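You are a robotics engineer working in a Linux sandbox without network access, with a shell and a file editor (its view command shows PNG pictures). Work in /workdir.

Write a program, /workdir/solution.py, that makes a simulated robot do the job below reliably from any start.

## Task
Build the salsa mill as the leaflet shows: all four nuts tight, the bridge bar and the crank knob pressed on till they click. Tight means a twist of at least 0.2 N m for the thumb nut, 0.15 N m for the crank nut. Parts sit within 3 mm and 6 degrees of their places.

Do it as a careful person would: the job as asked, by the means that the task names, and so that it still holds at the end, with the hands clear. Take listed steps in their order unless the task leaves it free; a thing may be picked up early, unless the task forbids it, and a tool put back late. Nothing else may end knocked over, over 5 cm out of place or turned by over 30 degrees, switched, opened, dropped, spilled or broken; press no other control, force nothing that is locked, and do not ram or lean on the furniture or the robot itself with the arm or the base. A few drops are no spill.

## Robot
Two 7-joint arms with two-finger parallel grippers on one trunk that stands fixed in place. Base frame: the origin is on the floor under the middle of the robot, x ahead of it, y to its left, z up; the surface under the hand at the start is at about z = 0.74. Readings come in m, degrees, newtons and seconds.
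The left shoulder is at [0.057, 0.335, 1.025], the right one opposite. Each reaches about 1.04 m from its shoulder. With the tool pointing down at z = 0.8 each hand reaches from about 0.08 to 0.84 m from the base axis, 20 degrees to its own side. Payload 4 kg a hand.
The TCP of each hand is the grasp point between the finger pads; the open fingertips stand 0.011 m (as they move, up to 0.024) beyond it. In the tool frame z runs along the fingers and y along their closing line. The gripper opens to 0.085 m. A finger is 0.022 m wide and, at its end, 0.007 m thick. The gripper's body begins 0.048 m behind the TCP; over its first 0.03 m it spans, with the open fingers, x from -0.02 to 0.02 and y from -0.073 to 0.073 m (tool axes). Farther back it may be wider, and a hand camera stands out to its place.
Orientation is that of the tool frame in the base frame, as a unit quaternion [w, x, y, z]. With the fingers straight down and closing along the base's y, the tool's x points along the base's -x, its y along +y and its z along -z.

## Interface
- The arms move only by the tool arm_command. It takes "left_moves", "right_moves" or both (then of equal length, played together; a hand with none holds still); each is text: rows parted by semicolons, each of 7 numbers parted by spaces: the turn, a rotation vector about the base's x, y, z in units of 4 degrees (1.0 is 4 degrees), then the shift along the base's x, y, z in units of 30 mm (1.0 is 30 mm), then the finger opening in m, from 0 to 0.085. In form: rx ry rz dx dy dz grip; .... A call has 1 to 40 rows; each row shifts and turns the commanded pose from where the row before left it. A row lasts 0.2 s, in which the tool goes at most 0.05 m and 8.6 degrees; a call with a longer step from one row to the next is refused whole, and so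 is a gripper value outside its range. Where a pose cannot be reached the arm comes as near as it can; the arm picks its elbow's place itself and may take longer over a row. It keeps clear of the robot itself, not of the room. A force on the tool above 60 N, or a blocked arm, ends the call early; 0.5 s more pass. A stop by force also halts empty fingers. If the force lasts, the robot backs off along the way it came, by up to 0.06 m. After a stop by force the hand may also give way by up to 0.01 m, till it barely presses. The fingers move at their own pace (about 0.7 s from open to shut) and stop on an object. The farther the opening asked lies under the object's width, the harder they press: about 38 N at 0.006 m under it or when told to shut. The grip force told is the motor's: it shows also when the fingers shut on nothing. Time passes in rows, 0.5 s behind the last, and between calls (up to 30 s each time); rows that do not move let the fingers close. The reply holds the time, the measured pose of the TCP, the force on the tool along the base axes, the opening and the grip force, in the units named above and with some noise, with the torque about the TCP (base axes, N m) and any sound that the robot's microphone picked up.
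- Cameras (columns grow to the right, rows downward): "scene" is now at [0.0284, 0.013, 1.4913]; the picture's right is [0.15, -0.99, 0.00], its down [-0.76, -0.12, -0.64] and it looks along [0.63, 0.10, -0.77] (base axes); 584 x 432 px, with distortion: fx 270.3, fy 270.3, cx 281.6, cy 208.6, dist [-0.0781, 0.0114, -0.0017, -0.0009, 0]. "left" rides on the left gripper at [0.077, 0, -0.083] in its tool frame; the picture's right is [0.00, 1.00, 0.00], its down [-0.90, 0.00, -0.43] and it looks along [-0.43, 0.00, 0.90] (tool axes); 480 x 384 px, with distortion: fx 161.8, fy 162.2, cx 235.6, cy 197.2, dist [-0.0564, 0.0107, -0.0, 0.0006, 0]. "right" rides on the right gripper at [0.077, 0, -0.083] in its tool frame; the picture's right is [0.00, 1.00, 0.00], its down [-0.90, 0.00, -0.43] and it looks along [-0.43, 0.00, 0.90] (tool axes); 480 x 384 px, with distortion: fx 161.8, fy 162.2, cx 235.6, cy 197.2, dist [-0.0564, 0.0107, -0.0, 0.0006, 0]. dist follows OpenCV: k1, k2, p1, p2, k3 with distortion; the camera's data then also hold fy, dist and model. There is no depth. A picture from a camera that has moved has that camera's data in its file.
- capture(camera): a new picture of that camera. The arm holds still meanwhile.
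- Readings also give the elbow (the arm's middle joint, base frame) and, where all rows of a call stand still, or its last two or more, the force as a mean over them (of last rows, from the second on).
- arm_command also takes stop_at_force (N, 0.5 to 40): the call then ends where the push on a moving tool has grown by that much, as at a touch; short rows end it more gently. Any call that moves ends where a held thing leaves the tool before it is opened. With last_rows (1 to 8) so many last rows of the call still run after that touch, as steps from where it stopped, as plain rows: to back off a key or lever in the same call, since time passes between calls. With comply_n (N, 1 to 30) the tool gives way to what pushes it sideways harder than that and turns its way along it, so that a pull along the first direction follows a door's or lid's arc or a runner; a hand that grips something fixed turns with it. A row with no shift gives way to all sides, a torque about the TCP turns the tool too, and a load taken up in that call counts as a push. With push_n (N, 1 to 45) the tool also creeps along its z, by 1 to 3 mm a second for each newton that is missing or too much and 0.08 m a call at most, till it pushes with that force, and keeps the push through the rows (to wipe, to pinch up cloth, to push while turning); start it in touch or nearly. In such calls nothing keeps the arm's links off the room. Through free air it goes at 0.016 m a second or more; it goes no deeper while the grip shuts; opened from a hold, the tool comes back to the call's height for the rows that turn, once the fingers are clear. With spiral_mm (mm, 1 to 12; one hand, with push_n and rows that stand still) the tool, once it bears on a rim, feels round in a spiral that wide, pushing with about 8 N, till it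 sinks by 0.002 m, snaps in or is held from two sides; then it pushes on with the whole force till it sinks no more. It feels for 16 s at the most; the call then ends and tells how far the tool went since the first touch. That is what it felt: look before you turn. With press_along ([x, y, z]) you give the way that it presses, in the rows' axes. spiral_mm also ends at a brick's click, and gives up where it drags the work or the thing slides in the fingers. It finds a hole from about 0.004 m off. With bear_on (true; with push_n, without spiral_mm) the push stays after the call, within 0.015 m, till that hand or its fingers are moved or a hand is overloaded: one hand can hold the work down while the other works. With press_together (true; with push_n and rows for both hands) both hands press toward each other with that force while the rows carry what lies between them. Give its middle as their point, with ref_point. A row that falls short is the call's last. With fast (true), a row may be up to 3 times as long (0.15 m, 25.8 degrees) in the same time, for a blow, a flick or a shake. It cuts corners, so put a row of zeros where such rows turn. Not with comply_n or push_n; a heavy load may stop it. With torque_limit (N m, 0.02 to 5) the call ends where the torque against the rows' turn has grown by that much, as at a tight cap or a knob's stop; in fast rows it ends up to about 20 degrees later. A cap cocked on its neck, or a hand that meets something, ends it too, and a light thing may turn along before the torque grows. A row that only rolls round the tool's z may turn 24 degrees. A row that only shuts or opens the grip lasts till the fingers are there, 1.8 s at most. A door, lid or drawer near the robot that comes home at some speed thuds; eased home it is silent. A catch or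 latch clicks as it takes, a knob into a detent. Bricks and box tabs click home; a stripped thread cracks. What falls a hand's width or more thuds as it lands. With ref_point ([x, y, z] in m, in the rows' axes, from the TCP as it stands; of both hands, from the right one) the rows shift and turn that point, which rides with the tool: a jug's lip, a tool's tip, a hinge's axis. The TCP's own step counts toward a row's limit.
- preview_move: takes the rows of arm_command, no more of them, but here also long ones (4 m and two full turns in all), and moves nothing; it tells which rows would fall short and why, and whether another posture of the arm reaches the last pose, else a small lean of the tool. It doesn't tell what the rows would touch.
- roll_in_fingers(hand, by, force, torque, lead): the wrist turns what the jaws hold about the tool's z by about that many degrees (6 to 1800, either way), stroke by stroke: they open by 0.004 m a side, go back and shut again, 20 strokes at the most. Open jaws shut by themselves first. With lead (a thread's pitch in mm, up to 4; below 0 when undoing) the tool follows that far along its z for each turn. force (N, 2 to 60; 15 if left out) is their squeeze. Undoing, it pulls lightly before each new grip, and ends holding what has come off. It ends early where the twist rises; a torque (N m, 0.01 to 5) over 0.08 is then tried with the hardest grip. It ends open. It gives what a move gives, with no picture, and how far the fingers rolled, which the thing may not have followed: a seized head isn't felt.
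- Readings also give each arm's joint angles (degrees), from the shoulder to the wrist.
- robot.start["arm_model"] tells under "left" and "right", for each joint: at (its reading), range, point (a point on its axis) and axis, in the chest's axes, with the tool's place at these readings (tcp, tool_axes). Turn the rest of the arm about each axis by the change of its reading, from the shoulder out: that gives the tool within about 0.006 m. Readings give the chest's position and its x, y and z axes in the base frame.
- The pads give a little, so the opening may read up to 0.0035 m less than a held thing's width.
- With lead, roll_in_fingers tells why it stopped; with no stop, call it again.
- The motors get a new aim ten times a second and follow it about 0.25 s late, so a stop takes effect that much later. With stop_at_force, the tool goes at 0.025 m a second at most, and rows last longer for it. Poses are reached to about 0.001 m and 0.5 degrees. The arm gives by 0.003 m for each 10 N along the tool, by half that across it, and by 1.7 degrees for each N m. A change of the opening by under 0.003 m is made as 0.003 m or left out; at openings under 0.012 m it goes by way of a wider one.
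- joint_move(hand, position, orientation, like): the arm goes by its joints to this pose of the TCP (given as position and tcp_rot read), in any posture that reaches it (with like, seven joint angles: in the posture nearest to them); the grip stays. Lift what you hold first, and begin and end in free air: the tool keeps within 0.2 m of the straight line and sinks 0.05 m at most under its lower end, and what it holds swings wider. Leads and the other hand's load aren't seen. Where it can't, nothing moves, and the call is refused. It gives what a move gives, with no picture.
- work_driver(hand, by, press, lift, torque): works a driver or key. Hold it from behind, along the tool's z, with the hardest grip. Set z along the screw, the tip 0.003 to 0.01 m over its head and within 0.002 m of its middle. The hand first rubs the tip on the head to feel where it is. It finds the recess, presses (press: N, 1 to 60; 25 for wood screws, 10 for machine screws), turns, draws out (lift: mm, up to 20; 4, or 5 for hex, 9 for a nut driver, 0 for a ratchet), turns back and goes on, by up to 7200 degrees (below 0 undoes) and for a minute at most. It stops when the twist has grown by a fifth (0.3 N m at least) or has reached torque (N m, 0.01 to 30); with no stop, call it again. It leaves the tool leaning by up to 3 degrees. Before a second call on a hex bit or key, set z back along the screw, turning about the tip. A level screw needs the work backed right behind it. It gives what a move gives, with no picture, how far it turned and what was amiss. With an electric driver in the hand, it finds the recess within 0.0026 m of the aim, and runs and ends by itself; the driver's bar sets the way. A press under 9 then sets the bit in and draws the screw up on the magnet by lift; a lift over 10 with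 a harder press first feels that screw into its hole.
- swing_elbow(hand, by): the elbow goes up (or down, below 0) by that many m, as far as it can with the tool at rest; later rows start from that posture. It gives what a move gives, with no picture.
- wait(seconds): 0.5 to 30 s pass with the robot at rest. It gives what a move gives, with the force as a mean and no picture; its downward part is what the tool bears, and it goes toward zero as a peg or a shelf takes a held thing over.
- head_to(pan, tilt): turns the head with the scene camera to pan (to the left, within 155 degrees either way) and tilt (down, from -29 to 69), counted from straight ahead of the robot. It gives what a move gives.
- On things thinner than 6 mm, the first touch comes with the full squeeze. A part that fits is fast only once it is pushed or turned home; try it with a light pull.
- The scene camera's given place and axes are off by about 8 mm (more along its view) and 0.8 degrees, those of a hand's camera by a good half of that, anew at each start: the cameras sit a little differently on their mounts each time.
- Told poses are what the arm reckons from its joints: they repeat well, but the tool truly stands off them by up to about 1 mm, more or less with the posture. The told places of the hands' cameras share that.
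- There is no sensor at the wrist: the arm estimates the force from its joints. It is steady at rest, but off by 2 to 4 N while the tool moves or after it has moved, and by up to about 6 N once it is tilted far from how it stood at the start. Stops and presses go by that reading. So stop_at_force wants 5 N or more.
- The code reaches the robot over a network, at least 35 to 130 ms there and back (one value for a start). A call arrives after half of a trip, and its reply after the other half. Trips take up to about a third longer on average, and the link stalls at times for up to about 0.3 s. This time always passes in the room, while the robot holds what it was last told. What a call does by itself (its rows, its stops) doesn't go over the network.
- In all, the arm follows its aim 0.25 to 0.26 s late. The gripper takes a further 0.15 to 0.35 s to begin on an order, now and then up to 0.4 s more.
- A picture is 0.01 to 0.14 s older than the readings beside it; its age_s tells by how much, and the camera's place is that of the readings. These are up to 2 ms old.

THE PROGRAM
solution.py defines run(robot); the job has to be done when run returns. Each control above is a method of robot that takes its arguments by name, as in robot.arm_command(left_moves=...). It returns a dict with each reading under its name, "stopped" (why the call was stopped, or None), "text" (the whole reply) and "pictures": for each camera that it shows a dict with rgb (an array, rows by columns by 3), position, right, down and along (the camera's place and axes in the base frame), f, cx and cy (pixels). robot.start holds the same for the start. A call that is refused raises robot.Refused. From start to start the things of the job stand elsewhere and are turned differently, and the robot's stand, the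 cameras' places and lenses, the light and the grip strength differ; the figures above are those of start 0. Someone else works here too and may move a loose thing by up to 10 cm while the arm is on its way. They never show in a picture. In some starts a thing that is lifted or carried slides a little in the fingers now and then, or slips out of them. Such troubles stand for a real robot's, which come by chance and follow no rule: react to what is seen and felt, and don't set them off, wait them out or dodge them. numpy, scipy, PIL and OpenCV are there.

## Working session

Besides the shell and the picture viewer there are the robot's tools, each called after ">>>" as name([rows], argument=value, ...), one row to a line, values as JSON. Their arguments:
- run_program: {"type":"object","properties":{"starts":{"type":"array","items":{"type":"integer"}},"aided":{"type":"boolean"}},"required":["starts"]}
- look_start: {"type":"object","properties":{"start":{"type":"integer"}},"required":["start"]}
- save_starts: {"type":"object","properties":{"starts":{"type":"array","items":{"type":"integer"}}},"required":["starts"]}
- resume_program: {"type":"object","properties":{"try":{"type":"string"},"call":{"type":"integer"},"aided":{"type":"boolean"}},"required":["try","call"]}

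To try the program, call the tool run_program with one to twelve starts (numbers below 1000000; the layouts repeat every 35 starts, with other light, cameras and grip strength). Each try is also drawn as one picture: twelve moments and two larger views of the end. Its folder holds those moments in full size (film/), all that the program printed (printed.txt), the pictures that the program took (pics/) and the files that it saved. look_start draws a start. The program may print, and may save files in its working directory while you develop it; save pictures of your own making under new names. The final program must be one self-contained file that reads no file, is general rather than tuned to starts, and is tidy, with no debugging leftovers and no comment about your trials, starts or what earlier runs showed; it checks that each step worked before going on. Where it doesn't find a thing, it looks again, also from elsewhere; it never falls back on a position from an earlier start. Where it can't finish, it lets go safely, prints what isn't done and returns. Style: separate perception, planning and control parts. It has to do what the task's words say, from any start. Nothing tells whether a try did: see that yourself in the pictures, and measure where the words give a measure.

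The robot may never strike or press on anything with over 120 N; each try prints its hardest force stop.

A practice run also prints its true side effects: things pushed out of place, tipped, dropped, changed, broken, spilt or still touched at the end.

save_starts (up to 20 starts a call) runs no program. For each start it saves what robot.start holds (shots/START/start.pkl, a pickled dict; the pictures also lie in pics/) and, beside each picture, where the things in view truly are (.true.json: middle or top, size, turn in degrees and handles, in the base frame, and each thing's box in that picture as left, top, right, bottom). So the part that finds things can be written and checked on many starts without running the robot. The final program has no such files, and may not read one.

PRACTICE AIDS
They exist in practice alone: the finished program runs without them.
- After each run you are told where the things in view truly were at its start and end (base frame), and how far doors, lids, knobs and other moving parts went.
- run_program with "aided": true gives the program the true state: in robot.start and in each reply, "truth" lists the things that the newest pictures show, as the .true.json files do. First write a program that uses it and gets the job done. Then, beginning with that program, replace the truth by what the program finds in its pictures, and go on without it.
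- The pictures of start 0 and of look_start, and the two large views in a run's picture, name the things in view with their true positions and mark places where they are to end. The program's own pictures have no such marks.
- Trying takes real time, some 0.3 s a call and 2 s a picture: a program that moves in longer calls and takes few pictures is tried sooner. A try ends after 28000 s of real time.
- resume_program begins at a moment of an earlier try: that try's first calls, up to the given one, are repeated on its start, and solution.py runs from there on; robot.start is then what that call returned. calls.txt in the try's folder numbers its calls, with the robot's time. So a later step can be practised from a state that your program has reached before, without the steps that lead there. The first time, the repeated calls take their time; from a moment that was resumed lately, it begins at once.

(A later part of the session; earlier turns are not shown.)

```bash
cd /workdir; cat src/n_plan.py src/k_reach.py
```

```text
# ======================================================================================
# Planning: what to do with which hand
# ======================================================================================

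FULL_OPENING = 0.085
PICK_LIFT = 0.04
HOVER = 0.022
SQUEEZES = (0.0, 2.5 * MM)  # how far the hand may be planned to push past things


class Seat:
    """Where a thing is to be set down: at one of these offsets from a host, or from the origin if there is none.

    It meets the host `engage` above the seat, and slides home by itself from `slack` above it.
    """

    def __init__(self, host, offsets, engage=0.0, slack=3 * MM):
        self.host, self.offsets, self.engage, self.slack = host, offsets, engage, slack

    def goal(self, offset):
        return self.host.pose @ offset if self.host else offset

    def nearest_goal(self, thing):
        """Of the poses that count as seated, the one most like the thing's."""
        return min(map(self.goal, self.offsets), key=lambda goal: misplacement(thing, goal))

    def is_near(self, thing):
        return norm(thing.pose.p - self.nearest_goal(thing).p) < 0.01


def seat_on(host, z, engage, slack, at=(0, 0), yaws=range(0, 360, 15)):
    """A seat on a part of the mill, from measures in millimetres."""
    return Seat(host, [upright(np.r_[at, z] * MM, yaw) for yaw in yaws], engage * MM, slack * MM)


def misplacement(thing, goal):
    """How far a thing is from a goal; up to 1 it counts as being there."""
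    def error(pose):
        angle = turn_between(pose, goal) if thing.kind.period else angle_between(pose.axis, goal.axis)
        offset = (pose.p - goal.p) / MM
        return max(norm(offset[:2]) / 3.5, abs(offset[2]) / 4.5, angle / (10 if thing.kind.shape.radius < 0.06 else 5))
    return min(map(error, alike_poses(thing)))


class Transfer:
    """A plan to grasp a thing, which stands at `start`, with an arm and to set it down at an offset of a seat."""

    def __init__(self, arm, thing, start, grasp, seat, offset):
        self.arm, self.thing, self.start, self.grasp, self.seat, self.offset = arm, thing, start, grasp, seat, offset
        self.opening = self.cost = None

    def resembles(self, other):
        mine, theirs = self.start @ self.grasp.tool, other.start @ other.grasp.tool
        return self.arm is other.arm and norm(mine.p - theirs.p) < 0.012 and turn_between(mine, theirs) < 25

    def key_poses(self):
        pick, place = self.start @ self.grasp.tool, self.seat.goal(self.offset) @ self.grasp.tool
        return [backed_off(pick), pick, pick.raised(PICK_LIFT), place.raised(self.seat.engage + HOVER), place,
                backed_off(place)]


def pose_key(pose):
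    return np.round(np.r_[pose.p * 2000, pose.R[:, 1:].ravel() * 100]).astype(int).tobytes()


class Planner:
    """Chooses arms, grasps, viewpoints and paths. Its costs are about 1 for each thing that is slightly awkward."""

    def __init__(self, scene, arms):
        self.scene, self.arms = scene, arms
        self.keep_clear, self.failed = [], []

    def room(self, without=None):
        return Room([thing for thing in self.scene.things if thing is not without])

    def strain(self, arm, tool):
        """The arm's strain, with its wrist kept over the table and on its own side."""
        wrist = tool.p - arm.reach.hand * tool.axis
        crossing = -arm.side * wrist[1]
        if not self.scene.low[1] - 0.08 < wrist[1] < self.scene.high[1] + 0.08 or crossing > 0.22 or wrist[0] < 0.17:
            return np.inf
        return arm.reach.strain(tool) + (max(crossing, 0) / 0.15) ** 2 + (max(0.27 - wrist[0], 0) / 0.07) ** 2

    def effort(self, arm, tool, rise):
        """The cost of working at a pose, if nothing were in the way."""
        lean = angle_between(tool.axis, -UP)
        if lean > 70:
            return np.inf
        poses = tool, tool.raised(rise), backed_off(tool)
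        return sum(self.strain(arm, pose) for pose in poses) / 2 + (lean / 50) ** 2

    @staticmethod
    def crowding(room, tool, width, opening, own, squeeze=0.0):
        """The cost of how near the hand comes to things: open along its axis, shut straight up and down."""
        others = room.around(tool.p)
        both = np.vstack([others, own])
        tests = [(tool, opening, both), (tool, width, others),
                 *[(backed_off(tool, back), opening, both) for back in (0.013, 0.026, 0.04)],
                 *[(tool.raised(rise), width, others) for rise in (0.02, 0.045, 0.08, 0.12)],
                 *[(backed_off(tool).raised(rise), opening, both) for rise in (0.03, 0.07)]]
        gap = np.inf
        for test in tests:
            gap = min(gap, room.gap(*test))
            if gap < -squeeze:
                return np.inf
        return (max(3 * MM - gap, 0) / (1.7 * MM)) ** 2 + (max(7 * MM - gap, 0) / (6 * MM)) ** 2

    def transfers(self, thing, seat, squeeze=0.0, room=None, held=None):
        """Yields ways to bring a thing to a seat, best first. A thing in hand is given with its (arm, grasp)."""
        room, efforts, crowdings = room or self.room(thing), {}, {}
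        rise, cloud = seat.engage + HOVER, thing.kind.shape.cloud
        if held:
            picks = [(0.0, held[0], thing.pose, held[1])]
        else:
            picks = [(grasp.cost + self.effort(arm, start @ grasp.tool, PICK_LIFT), arm, start, grasp)
                     for start in alike_poses(thing) for grasp in grasps(thing.kind)
                     if start.R[2] @ grasp.tool.axis < -0.34 for arm in self.arms]
        queue, order = [], itertools.count()

        def add_goals(cost, arm, start, grasp, opening):
            roll = arm.reach.posture(start @ grasp.tool)[4]
            for offset in seat.offsets:
                tool = seat.goal(offset) @ grasp.tool
                key = arm, pose_key(tool)
                if key not in efforts:
                    efforts[key] = self.effort(arm, tool, rise), arm.reach.posture(tool)[4]
                plan = Transfer(arm, thing, start, grasp, seat, offset)
                plan.opening = opening
                push(cost + efforts[key][0] + abs(efforts[key][1] - roll) / 250, check_goal, plan)

        def check_pick(cost, arm, start, grasp):
            cost += 2 * sum(map(Transfer(arm, thing, start, grasp, seat, None).resembles, self.failed))
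            for penalty, gap in ((0, 7 * MM), (0.5, 4.5 * MM), (1.0, 3 * MM)):
                opening = max(grasp.width + 2 * gap, 0.013)
                crowding = self.crowding(room, start @ grasp.tool, grasp.width, opening, start.apply(cloud), squeeze)
                if crowding < 1 or gap == 3 * MM or np.isfinite(crowding) and penalty:
                    return push(cost + penalty + crowding, add_goals, arm, start, grasp, opening)

        def check_goal(cost, plan):
            goal = seat.goal(plan.offset)
            key = pose_key(goal @ plan.grasp.tool)
            if key not in crowdings:
                crowdings[key] = self.crowding(room, goal @ plan.grasp.tool, plan.grasp.width,
                                               release_opening(plan.grasp.width), goal.apply(cloud), squeeze)
            push(cost + crowdings[key], None, plan)

        def push(cost, step, *arguments):
            if cost < 14:
                heapq.heappush(queue, (cost, next(order), step, arguments))

        for cost, *pick in picks:
            push(cost, *((add_goals, *pick, None) if held else (check_pick, *pick)))
        while queue:
            cost, _, step, arguments = heapq.heappop(queue)
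            if step:
                step(cost, *arguments)
            else:
                arguments[0].cost = cost
                yield arguments[0]

    def spare_seat(self, thing, up, toward=None):
        """A seat on free ground near a thing, or on its way to a point, where it rests with this direction up."""
        room, radius = self.room(thing), thing.kind.shape.radius
        resting, outline = top_view(thing.kind, tuple(up))[:2]
        x, y = np.moveaxis(room.places, 2, 0)
        margin = np.min([x - self.scene.low[0], y - self.scene.low[1], self.scene.high[1] - y], axis=0)
        free = np.min([room.free_radius(), margin - 0.015,
                       *[norm(room.places - point[:2], axis=2) - 0.125 for point in self.keep_clear]], axis=0)
        cost = (norm(room.places - (thing.middle if toward is None else (thing.middle + toward) / 2)[:2], axis=2)
                + 2 * np.maximum(np.abs(x - 0.52) - 0.08, 0) + 5 * np.maximum(radius + 0.035 - free, 0)
                + np.where(free > norm(outline[:, :2], axis=1).max() + 0.006, 0, np.inf))
        offsets = []
        for _ in range(3):
            cell = np.unravel_index(np.argmin(cost), cost.shape)
            if np.isfinite(cost[cell]):
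                offsets += [upright([*room.places[cell], room.floor[cell]], yaw) @ resting for yaw in range(0, 360, 30)]
            cost[norm(room.places - room.places[cell], axis=2) < 0.1] = np.inf
        return Seat(None, offsets)

    def spare_seats(self, thing, toward=None):
        """Seats to put a thing aside on: upright, or on its side if it is far from upright now."""
        sideways = [up for up in thing.kind.rests if abs(up[2]) < 0.2 and thing.pose.axis[2] < 0.5]
        return (self.spare_seat(thing, up, toward) for up in [UP] + sideways[:1])

    def ways_aside(self, thing):
        """Yields ways to put a thing on free ground; at last also those that brush past other things."""
        for squeeze in SQUEEZES:
            for seat in self.spare_seats(thing):
                yield from itertools.islice(self.transfers(thing, seat, squeeze), 4)

    def seat_for_load(self, arm):
        """A seat on free ground for what an arm holds; a little above the ground if the fingers reach below it."""
        thing = arm.load.thing
        grounds = [*self.spare_seats(thing), self.spare_seat(thing, thing.pose.R[2])]
        seats = [Seat(None, [offset.raised(gap * MM) for offset in ground.offsets])
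                 for gap, ground in itertools.product((0, 4, 8, 16), grounds)]
        return next((seat for seat in seats if any(self.transfers(thing, seat, held=(arm, arm.load.grasp)))), seats[-1])

    def regrasps(self, thing, seat, squeeze):
        """Moves to free ground from where a thing is easier to bring to its seat; they bear the cost of both."""
        room, plans = self.room(thing), []
        for spare in self.spare_seats(thing, seat.goal(seat.offsets[0]).p):
            goals = []
            for plan in itertools.islice(self.transfers(thing, spare, squeeze, room), 200):
                goal = spare.goal(plan.offset)
                if len(goals) < 5 and all(norm(goal.p - other.p) > 0.05 or angle_between(goal.axis, other.axis) > 50
                                          for other in goals):
                    goals.append(goal)
                    onward = next(self.transfers(Thing(thing.kind, goal), seat, squeeze, room), None)
                    if onward or goal.tilt < thing.pose.tilt - 30:
                        plan.cost += 2.5 + (onward.cost if onward else 8)
                        plans.append(plan)
        return plans

    def next_moves(self, thing, seat):
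        """Yields moves that bring a thing nearer to its seat, best first.

        They go straight to the seat, or to a spare place to grasp it anew, or clear a neighbour out of the way.
        """
        for squeeze in SQUEEZES:
            direct = list(itertools.islice(self.transfers(thing, seat, squeeze), 6))
            yield from (plan for plan in direct if plan.cost < 5)
            yield from sorted([plan for plan in direct if plan.cost >= 5] + self.regrasps(thing, seat, squeeze),
                              key=lambda plan: plan.cost)
            for other in self.scene.loose():
                if other is not thing and other.near(thing, 0.04) and not squeeze:
                    room = Room([third for third in self.scene.things if third not in (thing, other)])
                    if any(next(self.transfers(thing, place, room=room), None)
                           for place in (seat, *self.spare_seats(thing))):
                        self.keep_clear.append(thing.middle)
                        yield from self.ways_aside(other)

    def upright_tools(self, point, opening, own, arms=None, yaws=None):
        """(cost, arm, tool) for the fingertips at a point with the tool upright, best first."""
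        room = Room([thing for thing in self.scene.things if thing is not own])
        options = []
        for arm, yaw in itertools.product(arms or self.arms, yaws or range(0, 360, 15)):
            tool = Pose(point + UP * tip_depth(opening), tool_rotation(yaw))
            cost = self.effort(arm, tool, 0.02) + abs(arm.reach.posture(tool)[4]) / 100
            if np.isfinite(cost):
                cost += self.crowding(room, tool, opening, opening, np.zeros((0, 3)), 2 * MM)
            options.append((cost + norm((point - arm.reach.shoulder)[:2]) * 5, arm, tool))
        return sorted((option for option in options if np.isfinite(option[0])), key=lambda option: option[0])

    def nearest_arm(self, point):
        return min(self.arms, key=lambda arm: norm(point - arm.reach.shoulder))

    def viewpoints(self, arm, point, distance, count):
        """Poses in free air from which an arm's camera sees a point from well apart."""
        room, body = self.room(arm.load and arm.load.thing), arm.body(FULL_OPENING)
        outward, options = (point - arm.reach.shoulder) * [1, 1, 0], []
        for yaw, lean in itertools.product(range(0, 360, 20), (0,) if arm.load else (0, 20, 38)):
            tool = backed_off(Pose(point, tool_rotation(yaw, lean_toward(outward, lean))), distance)
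            lift = max(room.lift_needed(tool, body), 0)
            tool = tool.raised(lift)
            for pull in (0, 0.04, 0.08, 0.14):
                near = tool.shifted(-unit(outward) * pull)
                near = near.raised(max(room.lift_needed(near, body), 0))
                cost = self.strain(arm, near) + lean / 40 + (near.p[2] - tool.p[2] + lift + pull) / 0.04
                if np.isfinite(cost):
                    options.append((cost, near, near.apply(NOMINAL_MOUNT.p) - point, arm.reach.posture(near)[4]))
                    break
        chosen, roll = [], arm.roll
        for _ in range(count if options else 0):
            best = min(options, key=lambda option: option[0] + abs(option[3] - roll) / 200 + sum(
                (max(48 - angle_between(option[2], other[2]), 0) / 14) ** 2 for other in chosen))
            chosen.append(best)
            roll = best[3]
        return [option[1] for option in chosen]

    def path(self, arm, target, opening):
        """Waypoints from above an arm's pose to above a target that pass over all things, as low as that allows."""
        room, body, start = self.room(arm.load and arm.load.thing), arm.body(opening), arm.pose
        straight = [start] + arm.reach.route(start, arm.roll, [target], 0.03, 7)
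        inward = unit((arm.reach.shoulder - (start.p + target.p) / 2) * [1, 1, 0])
        options = []
        for pull in (0, 0.08, 0.16, -0.08):
            poses = [pose.shifted(inward * pull * np.sin(np.pi * i / (len(straight) - 1)))
                     for i, pose in enumerate(straight)]
            lows = np.array([pose.p[2] + room.lift_needed(pose, body) for pose in poses])
            if not arm.load:
                far = norm((target.p - start.p)[:2]) > 0.12
                lows[1:-1] = np.max([lows, [pose.p[2] for pose in poses], [far * 0.87] * len(poses)], axis=0)[1:-1]
            lows = ndimage.maximum_filter1d(lows, 3)
            lows[[0, -1]] = np.maximum(lows[[0, -1]], [start.p[2], target.p[2]])
            heights = np.minimum(np.maximum.accumulate(lows), np.maximum.accumulate(lows[::-1])[::-1])
            poses = [pose.raised(height - pose.p[2]) for pose, height in zip(poses, heights)]
            beyond = sum(not arm.reach.shortest < arm.reach.posture(pose)[0] < arm.reach.longest for pose in poses)
            options.append((beyond + abs(pull) + 1.5 * heights.max(), pull, poses))
            if not beyond and not pull and heights.max() < max(start.p[2], target.p[2]) + 0.05:
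                break
        return min(options)[2]

    def crank_holds(self, crank):
        """(cost, arm, tool) for fingers that straddle the pin of a crank at this pose from outside, best first."""
        options = []
        for arm, swing, lean in itertools.product(self.arms, (0, -15, 15, -30, 30), (55, 65)):
            outward = heading(crank.yaw + swing)
            R = tool_rotation(azimuth(outward) + 180, lean_toward(-outward, lean))
            tool = backed_off(Pose(crank.apply(np.array([64, 2.8, 22]) * MM), R), 0.012)
            cost = (self.strain(arm, tool) + self.strain(arm, backed_off(tool, 0.05)) + abs(swing) / 25 + lean / 50
                    + abs(wrap(azimuth(outward) - 105 * arm.side)) / 40)
            options.append((cost, arm, tool))
        return sorted(options, key=lambda option: option[0])

    def ring_yaws(self, base):
        """The ring's yaws on the base that leave the crank where one hand can hold it, best first."""
        costs = {yaw: self.crank_holds(base.pose @ upright(UP * 0.181, yaw))[0][0] for yaw in (0, 120, 240)}
        return [yaw for yaw in sorted(costs, key=costs.get) if costs[yaw] <= min(costs.values()) + 0.7]

    def mill_site(self, base):
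        """Where the base should stand for upright hands to reach all its nuts; None if they do so already."""
        def spare_reach(points, z):
            wrists = np.concatenate([points, np.full((*points.shape[:-1], 1), z)], axis=-1)
            return np.array([arm.reach.longest - norm(wrists + UP * arm.reach.hand - arm.reach.shoulder, axis=-1)
                             for arm in self.arms])

        def shortfall(centres, angles):
            rods = centres[:, None] + ROD_CIRCLE * MM * np.array([heading(angle)[:2] for angle in angles])
            return 0.02 - np.minimum(spare_reach(rods, 0.925).max(0).min(1), spare_reach(centres, 0.985).min(0))

        here = base.pose.p[:2]
        if shortfall(here[None], base.pose.yaw + np.array([90, 210, 330]))[0] <= 0:
            return None
        sites = here + np.stack(np.meshgrid(np.arange(-0.28, 0, 0.01), np.arange(-0.1, 0.101, 0.01)), -1).reshape(-1, 2)
        sites = sites[sites[:, 0] > self.scene.low[0] + 0.1]
        cost = norm(sites - here, axis=1) + 6 * np.maximum(shortfall(sites, range(0, 360, 20)) + 0.015, 0)
        for board in self.room().boards:
            ways = [np.c_[here + (sites - here) * share, np.full(len(sites), BOARD_Z)] for share in (0.25, 0.5, 0.75, 1)]
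            gaps = np.min([board.kind.shape.bodies[0].distance(board.pose.local(way)) for way in ways], axis=0)
            cost += 2 * np.maximum(0.125 - gaps, 0) + 6 * np.maximum(0.1 - gaps, 0)
        return np.r_[sites[np.argmin(cost)], base.pose.p[2]] if len(sites) else None


def release_opening(width):
    return max(width + 9 * MM, 0.014)


# ======================================================================================
# Planning: reach and paths
# ======================================================================================

def lean_and_yaw(R):
    """Splits a tool rotation into a lean from straight down (a rotation vector) and a yaw."""
    lean = shortest_turn(-UP, R[:, 2])
    return rotvec_of(lean), azimuth((lean.T @ R @ TOOL_DOWN)[:, 0])


def tool_rotation(yaw, lean=(0, 0, 0)):
    return spin(lean) @ turn(UP, yaw) @ TOOL_DOWN


def lean_toward(direction, angle):
    """The lean that swings the fingers from straight down toward a level direction."""
    return unit(cross(-UP, direction)) * np.radians(angle)


def interpolate(start, end, count, extra_turns=0):
    """Poses from start (left out) to end, with lean and yaw changing evenly."""
    (lean_0, yaw_0), (lean_1, yaw_1) = lean_and_yaw(start.R), lean_and_yaw(end.R)
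    yaw_change = wrap(yaw_1 - yaw_0) + 360 * extra_turns
    return [Pose(start.p + (end.p - start.p) * share,
                 tool_rotation(yaw_0 + yaw_change * share, lean_0 + (lean_1 - lean_0) * share))
            for share in np.arange(1, count + 1) / count]


class Reach:
    """A shoulder-elbow-wrist model of one arm with its elbow up, to judge poses before asking the robot."""

    def __init__(self, model, chest):
        points = chest.apply(model["point"])
        self.shoulder = points[1]
        self.upper, self.fore = norm(points[3] - points[1]), norm(points[5] - points[3])
        self.hand = norm(chest.apply(model["tcp"]) - points[5])
        self.roll_sense = np.sign(np.dot(model["axis"][6], model["tool_axes"][2]))
        self.longest = self.upper + self.fore - 6 * MM
        self.shortest = np.sqrt(self.upper ** 2 + self.fore ** 2
                                + 2 * self.upper * self.fore * np.cos(np.radians(model["range"][3][1] - 4)))

    def posture(self, tool):
        """Span from shoulder to wrist, the elbow's place, and the wrist's twist, bend and roll."""
        wrist = tool.p - self.hand * tool.axis
        span = norm(wrist - self.shoulder)
        outward = (wrist - self.shoulder) / span
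        along = min((self.upper ** 2 - self.fore ** 2 + span ** 2) / (2 * span), self.upper)
        elbow = (self.shoulder + outward * along
                 + unit(UP - outward * outward[2]) * np.sqrt(max(self.upper ** 2 - along ** 2, 0)))
        forearm, hinge = unit(wrist - elbow), unit(cross(UP, outward))
        wrist_hinge = unit(cross(forearm, tool.axis))
        twist = np.degrees(np.arctan2(cross(hinge, wrist_hinge) @ forearm, hinge @ wrist_hinge))
        roll = np.degrees(np.arctan2(cross(-wrist_hinge, tool.R[:, 1]) @ tool.axis, -wrist_hinge @ tool.R[:, 1]))
        return span, elbow, twist, angle_between(forearm, tool.axis), roll

    def strain(self, tool):
        """0 for an easy pose, more near the arm's limits, inf beyond them."""
        span, _, twist, bend, roll = self.posture(tool)
        if not (self.shortest < span < self.longest and 10 < bend < 110 and abs(twist) < 125 and abs(roll) < 160):
            return np.inf
        excess = np.array([(span - self.longest + 0.035) / 0.025, (self.shortest + 0.04 - span) / 0.03,
                           (30 - bend) / 15, (bend - 95) / 15, (abs(twist) - 70) / 40, (abs(roll) - 125) / 25])
        return float((np.maximum(excess, 0) ** 2).sum())

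    def route(self, start, roll, waypoints, step, turn_step):
        """Dense poses through the waypoints, turning the way round that keeps the last joint in its range."""
        poses = []
        for end in waypoints:
            options = []
            for extra in (0, -1, 1) if turn_between(start, end) > 20 or norm(end.p - start.p) > 0.15 else (0,):
                samples = [start] + interpolate(start, end, 12, extra)
                rolls = roll + np.cumsum(wrap(np.diff([self.posture(pose)[4] for pose in samples])))
                swept = sum(turn_between(a, b) for a, b in zip(samples, samples[1:]))
                options.append((20 * max(abs(rolls[-1]) - 170, 0) + swept, swept, extra, rolls[-1]))
            _, swept, extra, roll = min(options)
            count = max(1, int(np.ceil(max(norm(end.p - start.p) / step, swept / turn_step))))
            poses += interpolate(start, end, count, extra)
            start = end
        return poses
```

```bash
cd /workdir; cat src/p_arm.py src/q_skills.py
```

```text
# ======================================================================================
# Control: one arm
# ======================================================================================

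class Setback(Exception):
    """A step did not go as planned; the job may look again and retry."""


class Dropped(Setback):
    """A thing has slipped out of the fingers."""

    def __init__(self, thing):
        super().__init__(f"the {thing.kind.name} slipped out of the fingers")
        self.thing = thing


class Link:
    """The connection to the robot; keeps its latest readings and counts the clicks that it has heard."""

    def __init__(self, robot):
        self.robot, self.readings, self.clicks = robot, robot.start, 0

    def call(self, name, **arguments):
        try:
            reply = getattr(self.robot, name)(**arguments)
        except self.robot.Refused as refusal:
            raise Setback(f"{name} was refused: {refusal}") from refusal
        if "left_position" in reply:
            self.readings = reply
        sounds = [line for line in reply.get("text", "").splitlines() if line.startswith("heard")]
        self.clicks += any("snap" in line or "click" in line for line in sounds)
        return reply


class Arm:
    """One arm with its gripper and camera. Each move starts from the measured pose, and so makes up for the last."""

    MOST_ROWS = 40

    def __init__(self, link, name):
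        self.link, self.name, self.side = link, name, 1 if name == "left" else -1
        start = link.robot.start
        self.reach = Reach(start["arm_model"][name], Pose(start["chest position"], np.array(start["chest axes"]).T))
        self.camera, self.load = Camera(), None
        self.asked = min(self.opening, FULL_OPENING)

    def reading(self, key):
        return self.link.readings[f"{self.name}_{key}"]

    @property
    def pose(self):
        w, x, y, z = self.reading("tcp_rot")
        return Pose(self.reading("position"), Rotation.from_quat([x, y, z, w]).as_matrix())

    @property
    def opening(self):
        return self.reading("gripper_width")

    @property
    def force(self):
        return np.array(self.reading("wrist_force"))

    @property
    def roll(self):
        return self.reading("joint angles")[6] * self.reach.roll_sense

    @property
    def is_wound_up(self):
        """Whether the shoulder's joints have wandered so far that the first one may soon meet its end."""
        _, forward, twist = self.reading("joint angles")[:3]
        return forward < 0 or abs(twist) > 75

    def is_at(self, pose, distance=4 * MM, angle=3):
        return norm(self.pose.p - pose.p) < distance and turn_between(self.pose, pose) < angle

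    def body(self, opening):
        """Points on the hand, as it is and at another opening, and on its load, in the tool's frame."""
        parts = [hand_at(width).skin[::3] for width in (self.opening, self.opening if self.load else opening)]
        return np.vstack(parts + ([self.load.hold.apply(self.load.thing.kind.shape.cloud[::3])] if self.load else []))

    def rows(self, poses):
        rows = []
        for before, after in zip(poses, poses[1:]):
            numbers = [*np.degrees(rotvec_of(after.R @ before.R.T)) / 4, *(after.p - before.p) / 0.03, self.asked]
            rows.append(" ".join(f"{number:.5f}" for number in numbers))
        return {f"{self.name}_moves": "; ".join(rows)}

    def play(self, poses, **options):
        """Runs through dense poses; tells whether they ran to their end."""
        poses = [self.pose, *poses]
        for first in range(0, len(poses) - 1, self.MOST_ROWS):
            reply = self.link.call("arm_command", **self.rows(poses[first:first + self.MOST_ROWS + 1]), **options)
            if self.load:
                load = self.load
                load.thing.pose = self.pose @ load.hold
                if "left the tool" in reply["text"] or self.opening < MM:
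                    self.load = None
                    raise Dropped(load.thing)
            if reply["stopped"] or "out of reach" in reply["text"]:
                return False
        return True

    def move(self, *waypoints, step=0.04, **options):
        poses = self.reach.route(self.pose, self.roll, waypoints, step, 7.5)
        return self.play(poses + poses[-1:], **options)

    def feel(self, *waypoints, force=12, step=5 * MM):
        """A slow move that ends at a touch; tells whether it ran to its end."""
        return self.move(*waypoints, step=step, stop_at_force=force)

    def unwind(self, tool):
        """Goes by the joints to a pose in free air, into the posture with the elbow up; stays if there is no way."""
        x, y, z, w = Rotation.from_matrix(tool.R).as_quat()
        inward = -self.side * azimuth(tool.p - self.reach.shoulder)
        like = [inward, 25, 0, 80, 0, 75, self.reach.posture(tool)[4] * self.reach.roll_sense]
        with contextlib.suppress(Setback):
            self.link.call("joint_move", hand=self.name, position=tool.p.tolist(), orientation=[w, x, y, z], like=like)
        note("unwind", self.name, self.reading("joint angles"))  #DEV

    def can_follow(self, waypoints):
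        poses = self.reach.route(self.pose, self.roll, waypoints, 0.15, 40)
        try:
            return "every row is in reach" in self.link.call("preview_move", **self.rows([self.pose, *poses]))["text"]
        except Setback:
            return True

    def grip(self, opening):
        if opening:
            self.load = None
        self.asked = float(np.clip(opening, 0, FULL_OPENING))
        self.play([self.pose])

    def search_hole(self, radius):
        """Bears down lightly and feels round in a spiral till the load sinks."""
        self.play([self.pose] * 3, push_n=10, spiral_mm=radius / MM, press_along=[0, 0, -1])

    def twist(self, angle, pitch, torque):
        """Turns what lies between the jaws; returns by how much, and why it stopped if it did."""
        reply = self.link.call("roll_in_fingers", hand=self.name, by=angle, lead=np.copysign(pitch / MM, angle),
                               torque=torque)
        self.asked = float(np.clip(self.opening, 0, FULL_OPENING))
        return reply.get("fingers rolled", 0), reply["stopped"] or ""

    def look(self):
        self.link.call("wait", seconds=0.5)
        picture = self.link.call("capture", camera=self.name)["pictures"][self.name]
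        return View(picture, self.camera, self.reading("position"), self.opening)


# ======================================================================================
# Control: skills
# ======================================================================================

# Poses for a view of one half of the table: x, y, z, yaw, lean ahead, lean outward.
SURVEY = [(0.45, 0.45, 0.97, 65, 0, 0), (0.62, 0.45, 0.97, 130, 10, 10), (0.68, 0.28, 0.97, 175, 25, 0),
          (0.55, 0.48, 0.96, 245, 5, 20), (0.40, 0.25, 0.96, 290, -10, 5), (0.55, 0.05, 0.94, 270, 10, -15),
          (0.66, 0.03, 0.95, 180, 30, -10), (0.56, 0.12, 0.94, 100, 5, 0), (0.44, 0.0, 0.95, 40, 0, -15)]
MOST_PRESS = 52
NUT_OPENING = 0.038


class Skills:
    """What the hands can do. One arm works at a time while the other waits at its side."""

    def __init__(self, link, scene):
        self.link, self.scene = link, scene
        self.arms = [Arm(link, "left"), Arm(link, "right")]
        self.planner = Planner(scene, self.arms)

    # ---- getting about ----

    def other(self, arm):
        return self.arms[arm is self.arms[0]]

    def use(self, arm):
        self.park(self.other(arm))
        if arm.is_wound_up and not arm.load:
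            self.park(arm)

    def park(self, arm):
        home = Pose([0.45, 0.56 * arm.side, 1.05], tool_rotation(180 * arm.side))
        if not arm.is_at(home, 0.05, 180):
            self.travel(arm, home)
        if arm.is_wound_up:
            arm.unwind(home)

    def travel(self, arm, target, opening=None):
        """Lifts the hand, takes it over all things and lets it down to a pose; near things it goes by touch."""
        opening = arm.asked if opening is None else opening
        for _ in range(3):
            way = self.planner.path(arm, target, opening)
            rise = way[0].p[2] - arm.pose.p[2]
            if rise > 0.012 and not arm.feel(arm.pose.raised(min(rise, 0.05)), force=20):
                continue
            arm.asked = opening
            drop = way[-1].p[2] - target.p[2]
            if not arm.move(*way, target.raised(min(drop, 0.05) if drop > 0.012 else 0)):
                self.regain_posture(arm, way[-1])
            elif drop > 0.012 and not arm.feel(target, force=15):
                break
            if arm.is_at(target, 0.008):
                return
        raise Setback(f"the {arm.name} hand did not get to where it was sent")

    def regain_posture(self, arm, target):
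        """Gets an arm that fell short on its way over to the target by its joints, well above all things."""
        high = max(self.planner.room().tops[:160].max() + 0.07, arm.pose.p[2]) if not arm.is_at(target, 0.03, 15) else None
        note("regain", arm.name, high)  #DEV
        if high:
            arm.move(arm.pose.raised(min(high, 1.08) - arm.pose.p[2]))
            arm.unwind(target.raised(max(min(high, 1.08) - target.p[2], 0)))

    def close_in(self, arm, tool):
        """Advances the open hand along its axis to a pose, by touch."""
        for back in (0.02, 0.008, 0):
            if not arm.feel(backed_off(tool, back)) and not arm.is_at(backed_off(tool, back), 2.5 * MM):
                self.withdraw(arm)
                raise Setback(f"something is in the {arm.name} hand's way")

    def withdraw(self, arm, opening=None):
        if opening is not None:
            arm.grip(opening)
        arm.feel(backed_off(arm.pose), force=20)

    # ---- looking ----

    def survey(self, arm):
        """Views of the half of the table on an arm's side."""
        self.use(arm)
        room, views = self.planner.room(), []
        for x, y, z, yaw, ahead, outward in SURVEY:
            lean = lean_toward(X_AXIS, ahead) + lean_toward(Y_AXIS * arm.side, outward)
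            tool = Pose([x, 0.05 + y * arm.side, z], tool_rotation(yaw * arm.side, lean))
            tool = tool.raised(max(room.lift_needed(tool, arm.body(FULL_OPENING)), 0))
            if arm.reach.posture(tool)[0] < arm.reach.longest:
                self.travel(arm, tool, FULL_OPENING)
                views.append(arm.look())
        return views

    def look_at(self, point, distance, count=2, arm=None):
        arm = arm or self.planner.nearest_arm(point)
        self.use(arm)
        views = []
        for tool in self.planner.viewpoints(arm, point, distance, count):
            self.travel(arm, tool, None if arm.load else FULL_OPENING)
            views.append(arm.look())
        if not views:
            raise Setback("no hand can get a view of the place")
        return views

    # ---- taking and setting down ----

    def take_hold(self, plan):
        """Looks once more from just short of the grasp, closes in and shuts the fingers."""
        arm, thing, grasp = plan.arm, plan.thing, plan.grasp
        self.travel(arm, backed_off(plan.start @ grasp.tool), plan.opening)
        self.scene.shift(thing, plan.start)
        if not self.scene.is_still_there(thing, arm.look()):
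            raise Setback(f"the {thing.kind.name} is no longer where it was")
        self.planner.failed.append(plan)
        self.close_in(arm, thing.pose @ grasp.tool)
        arm.grip(0)
        if not max(grasp.width - 4.5 * MM, MM) < arm.opening < grasp.width + 3 * MM:
            self.withdraw(arm, max(plan.opening, arm.opening + 4 * MM))
            raise Setback(f"the fingers did not close on the {thing.kind.name} as planned")
        self.planner.failed.remove(plan)

    def pick(self, plan):
        arm, thing = plan.arm, plan.thing
        self.take_hold(plan)
        arm.load = Load(thing, arm.pose, plan.grasp)
        if not arm.feel(arm.pose.raised(PICK_LIFT), force=20):
            self.planner.failed.append(plan)
            arm.feel(plan.start @ plan.grasp.tool)
            self.withdraw(arm, plan.opening)
            raise Setback(f"the {thing.kind.name} does not come away freely")
        arm.load.measure(arm.look(), self.scene.besides(thing))

    def hover(self, arm, seat):
        """Brings a load over its seat and looks at both; returns the pose that the load is to have."""
        load, room = arm.load, self.planner.room(arm.load.thing)
        for _ in range(4):
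            ways = itertools.chain(*(self.planner.transfers(load.thing, seat, squeeze, room, (arm, load.grasp))
                                     for squeeze in SQUEEZES))
            plan = next(ways, None)
            if plan is None:
                raise Setback(f"the {load.thing.kind.name} cannot be set down the way it lies in the fingers")
            self.travel(arm, plan.key_poses()[3])
            view = arm.look()
            if not load.measure(view, self.scene.besides(load.thing)) and seat.host:
                continue
            if seat.host and not self.scene.follow_seat(seat.host, [view]):
                self.find_mill(arm)
                continue
            goal = seat.goal(plan.offset)
            if arm.is_at((goal @ load.grasp.tool).raised(seat.engage + HOVER), 0.01, 6):
                return goal
        raise Setback(f"the {load.thing.kind.name} does not keep still in the fingers")

    def lower(self, arm, seat, goal):
        """Lets a load down onto its seat by touch; tells whether it went deep enough."""
        tool = goal @ arm.load.grasp.tool
        for height in (0.011, 0.004):
            arm.feel(tool.raised(seat.engage + height))
        touched = not arm.feel(tool.raised(seat.engage + 2 * MM), tool.raised(-2.5 * MM), force=10, step=4 * MM)
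        note("lowered", touched, mm(arm.pose.p - tool.p, 1))  #DEV
        if touched and seat.host and arm.pose.p[2] - tool.p[2] > seat.slack:
            arm.search_hole(3 * MM)
            note("spiral", mm(arm.pose.p - tool.p, 1))  #DEV
        return not seat.host or arm.pose.p[2] - tool.p[2] <= seat.slack

    def set_down(self, arm, seat):
        thing = arm.load.thing
        for _ in range(3):
            clicks = self.link.clicks
            goal = self.hover(arm, seat)
            if self.lower(arm, seat, goal):
                self.withdraw(arm, release_opening(arm.opening))
                thing.pose, thing.clicked = goal, self.link.clicks > clicks
                return
        raise Setback(f"the {thing.kind.name} does not go onto its seat")

    def carry_out(self, plans):
        """Makes the first of these moves that the robot itself finds to be within its reach."""
        for plan in itertools.islice(plans, 12):
            self.use(plan.arm)
            note("plan", plan.thing.kind.name, plan.arm.name, "seat" if plan.seat.host else "aside", round(plan.cost, 1), "lean", [round(angle_between(p.axis, -UP)) for p in plan.key_poses()[1::3]], "open", mm(plan.opening))  #DEV
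            if plan.arm.can_follow(plan.key_poses()):
                self.pick(plan)
                self.set_down(plan.arm, plan.seat)
                return plan
            self.planner.failed.append(plan)
        raise Setback("no grasp is within reach")

    def empty_hands(self):
        """Puts whatever the hands hold on free ground."""
        for arm in self.arms:
            if arm.load:
                self.set_down(arm, self.planner.seat_for_load(arm))

    def find_mill(self, arm=None):
        if not self.scene.find_mill(self.look_at(self.scene.base.pose.p + UP * 0.04, 0.14, 3, arm)):
            raise Setback("the base is not to be seen")

    # ---- work on the mill ----

    def drag(self, base, shift):
        """Slides the base over the table by the rod that leads the way."""
        seat = Seat(None, [base.pose.shifted(shift)])
        ways = self.planner.transfers(base, seat)
        plan = next((way for way in ways if base.pose.R @ way.grasp.pinched @ unit(shift) > 0.035), None)
        if plan is None:
            raise Setback("no rod of the base is within reach")
        self.use(plan.arm)
        note("drag", plan.arm.name, round(plan.cost, 1), mm(shift))  #DEV
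        self.take_hold(plan)
        before = plan.arm.pose
        plan.arm.feel(before.shifted(shift), force=25)
        self.scene.shift(base, base.pose.shifted((plan.arm.pose.p - before.p) * [1, 1, 0]))
        self.withdraw(plan.arm, 0.03)

    def upright_hand(self, point, opening, own, arms=None, yaws=None):
        """Brings a hand upright over a point; returns its arm and the pose that has its fingertips there."""
        for _, arm, tool in self.planner.upright_tools(point, opening, own, arms, yaws)[:6]:
            self.use(arm)
            if arm.can_follow([backed_off(tool), tool]):
                self.travel(arm, backed_off(tool), opening)
                return arm, tool
        raise Setback(f"no hand can reach the {own.kind.name} from above")

    def press(self, thing, spot):
        """Presses on a spot of a thing with the shut fingertips, ever harder till it clicks."""
        arm, tool = self.upright_hand(thing.pose.apply(np.array(spot) * MM), 0, thing)
        clicks = self.link.clicks
        arm.feel(tool.raised(0.015))
        unloaded = arm.force[2]
        arm.feel(tool.raised(-6 * MM), force=10, step=3 * MM)
        for _ in range(20):
            if self.link.clicks > clicks or arm.force[2] - unloaded > MOST_PRESS or arm.pose.p[2] < tool.p[2] - 0.01:
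                break
            arm.move(arm.pose.raised(-1.5 * MM))
        thing.clicked = self.link.clicks > clicks
        arm.move(arm.pose.raised(0.05), step=0.015)

    def swing_crank(self, crank, knob, yaw):
        """Turns the crank toward a yaw by closing the fingers loosely round its knob."""
        goal = upright(crank.pose.p, crank.pose.yaw + np.clip(wrap(yaw - crank.pose.yaw), -12, 12))
        arm, tool = self.upright_hand(goal.apply(np.array([64, 0, 34]) * MM), 0.07, knob, yaws=(goal.yaw, goal.yaw + 180))
        self.close_in(arm, tool)
        arm.grip(0.029)
        self.scene.shift(crank, crank.pose.turned(turn(UP, goal.yaw - crank.pose.yaw)))
        self.withdraw(arm, 0.05)

    def draw(self, nut, shift):
        """Takes hold of a nut from above and moves it a little way sideways."""
        arm, tool = self.upright_hand(nut.pose.apply(UP * 7 * MM), NUT_OPENING, nut)
        self.close_in(arm, tool)
        arm.grip(0)
        arm.feel(arm.pose.shifted(shift), force=10)
        self.withdraw(arm, NUT_OPENING)

    def screw_down(self, arm, tool, pitch, torque):
        """Turns the nut at this pose of the hand till it is tight; tells whether it is."""
        self.close_in(arm, tool)
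        stops = 0
        for _ in range(8):
            rolled, reason = arm.twist(720, pitch, torque)
            stops = stops + 1 if "rose to the torque" in reason else 0
            if stops and rolled < 90 or "nothing" in reason:
                break
            arm.feel(tool)
        return stops > 0
```

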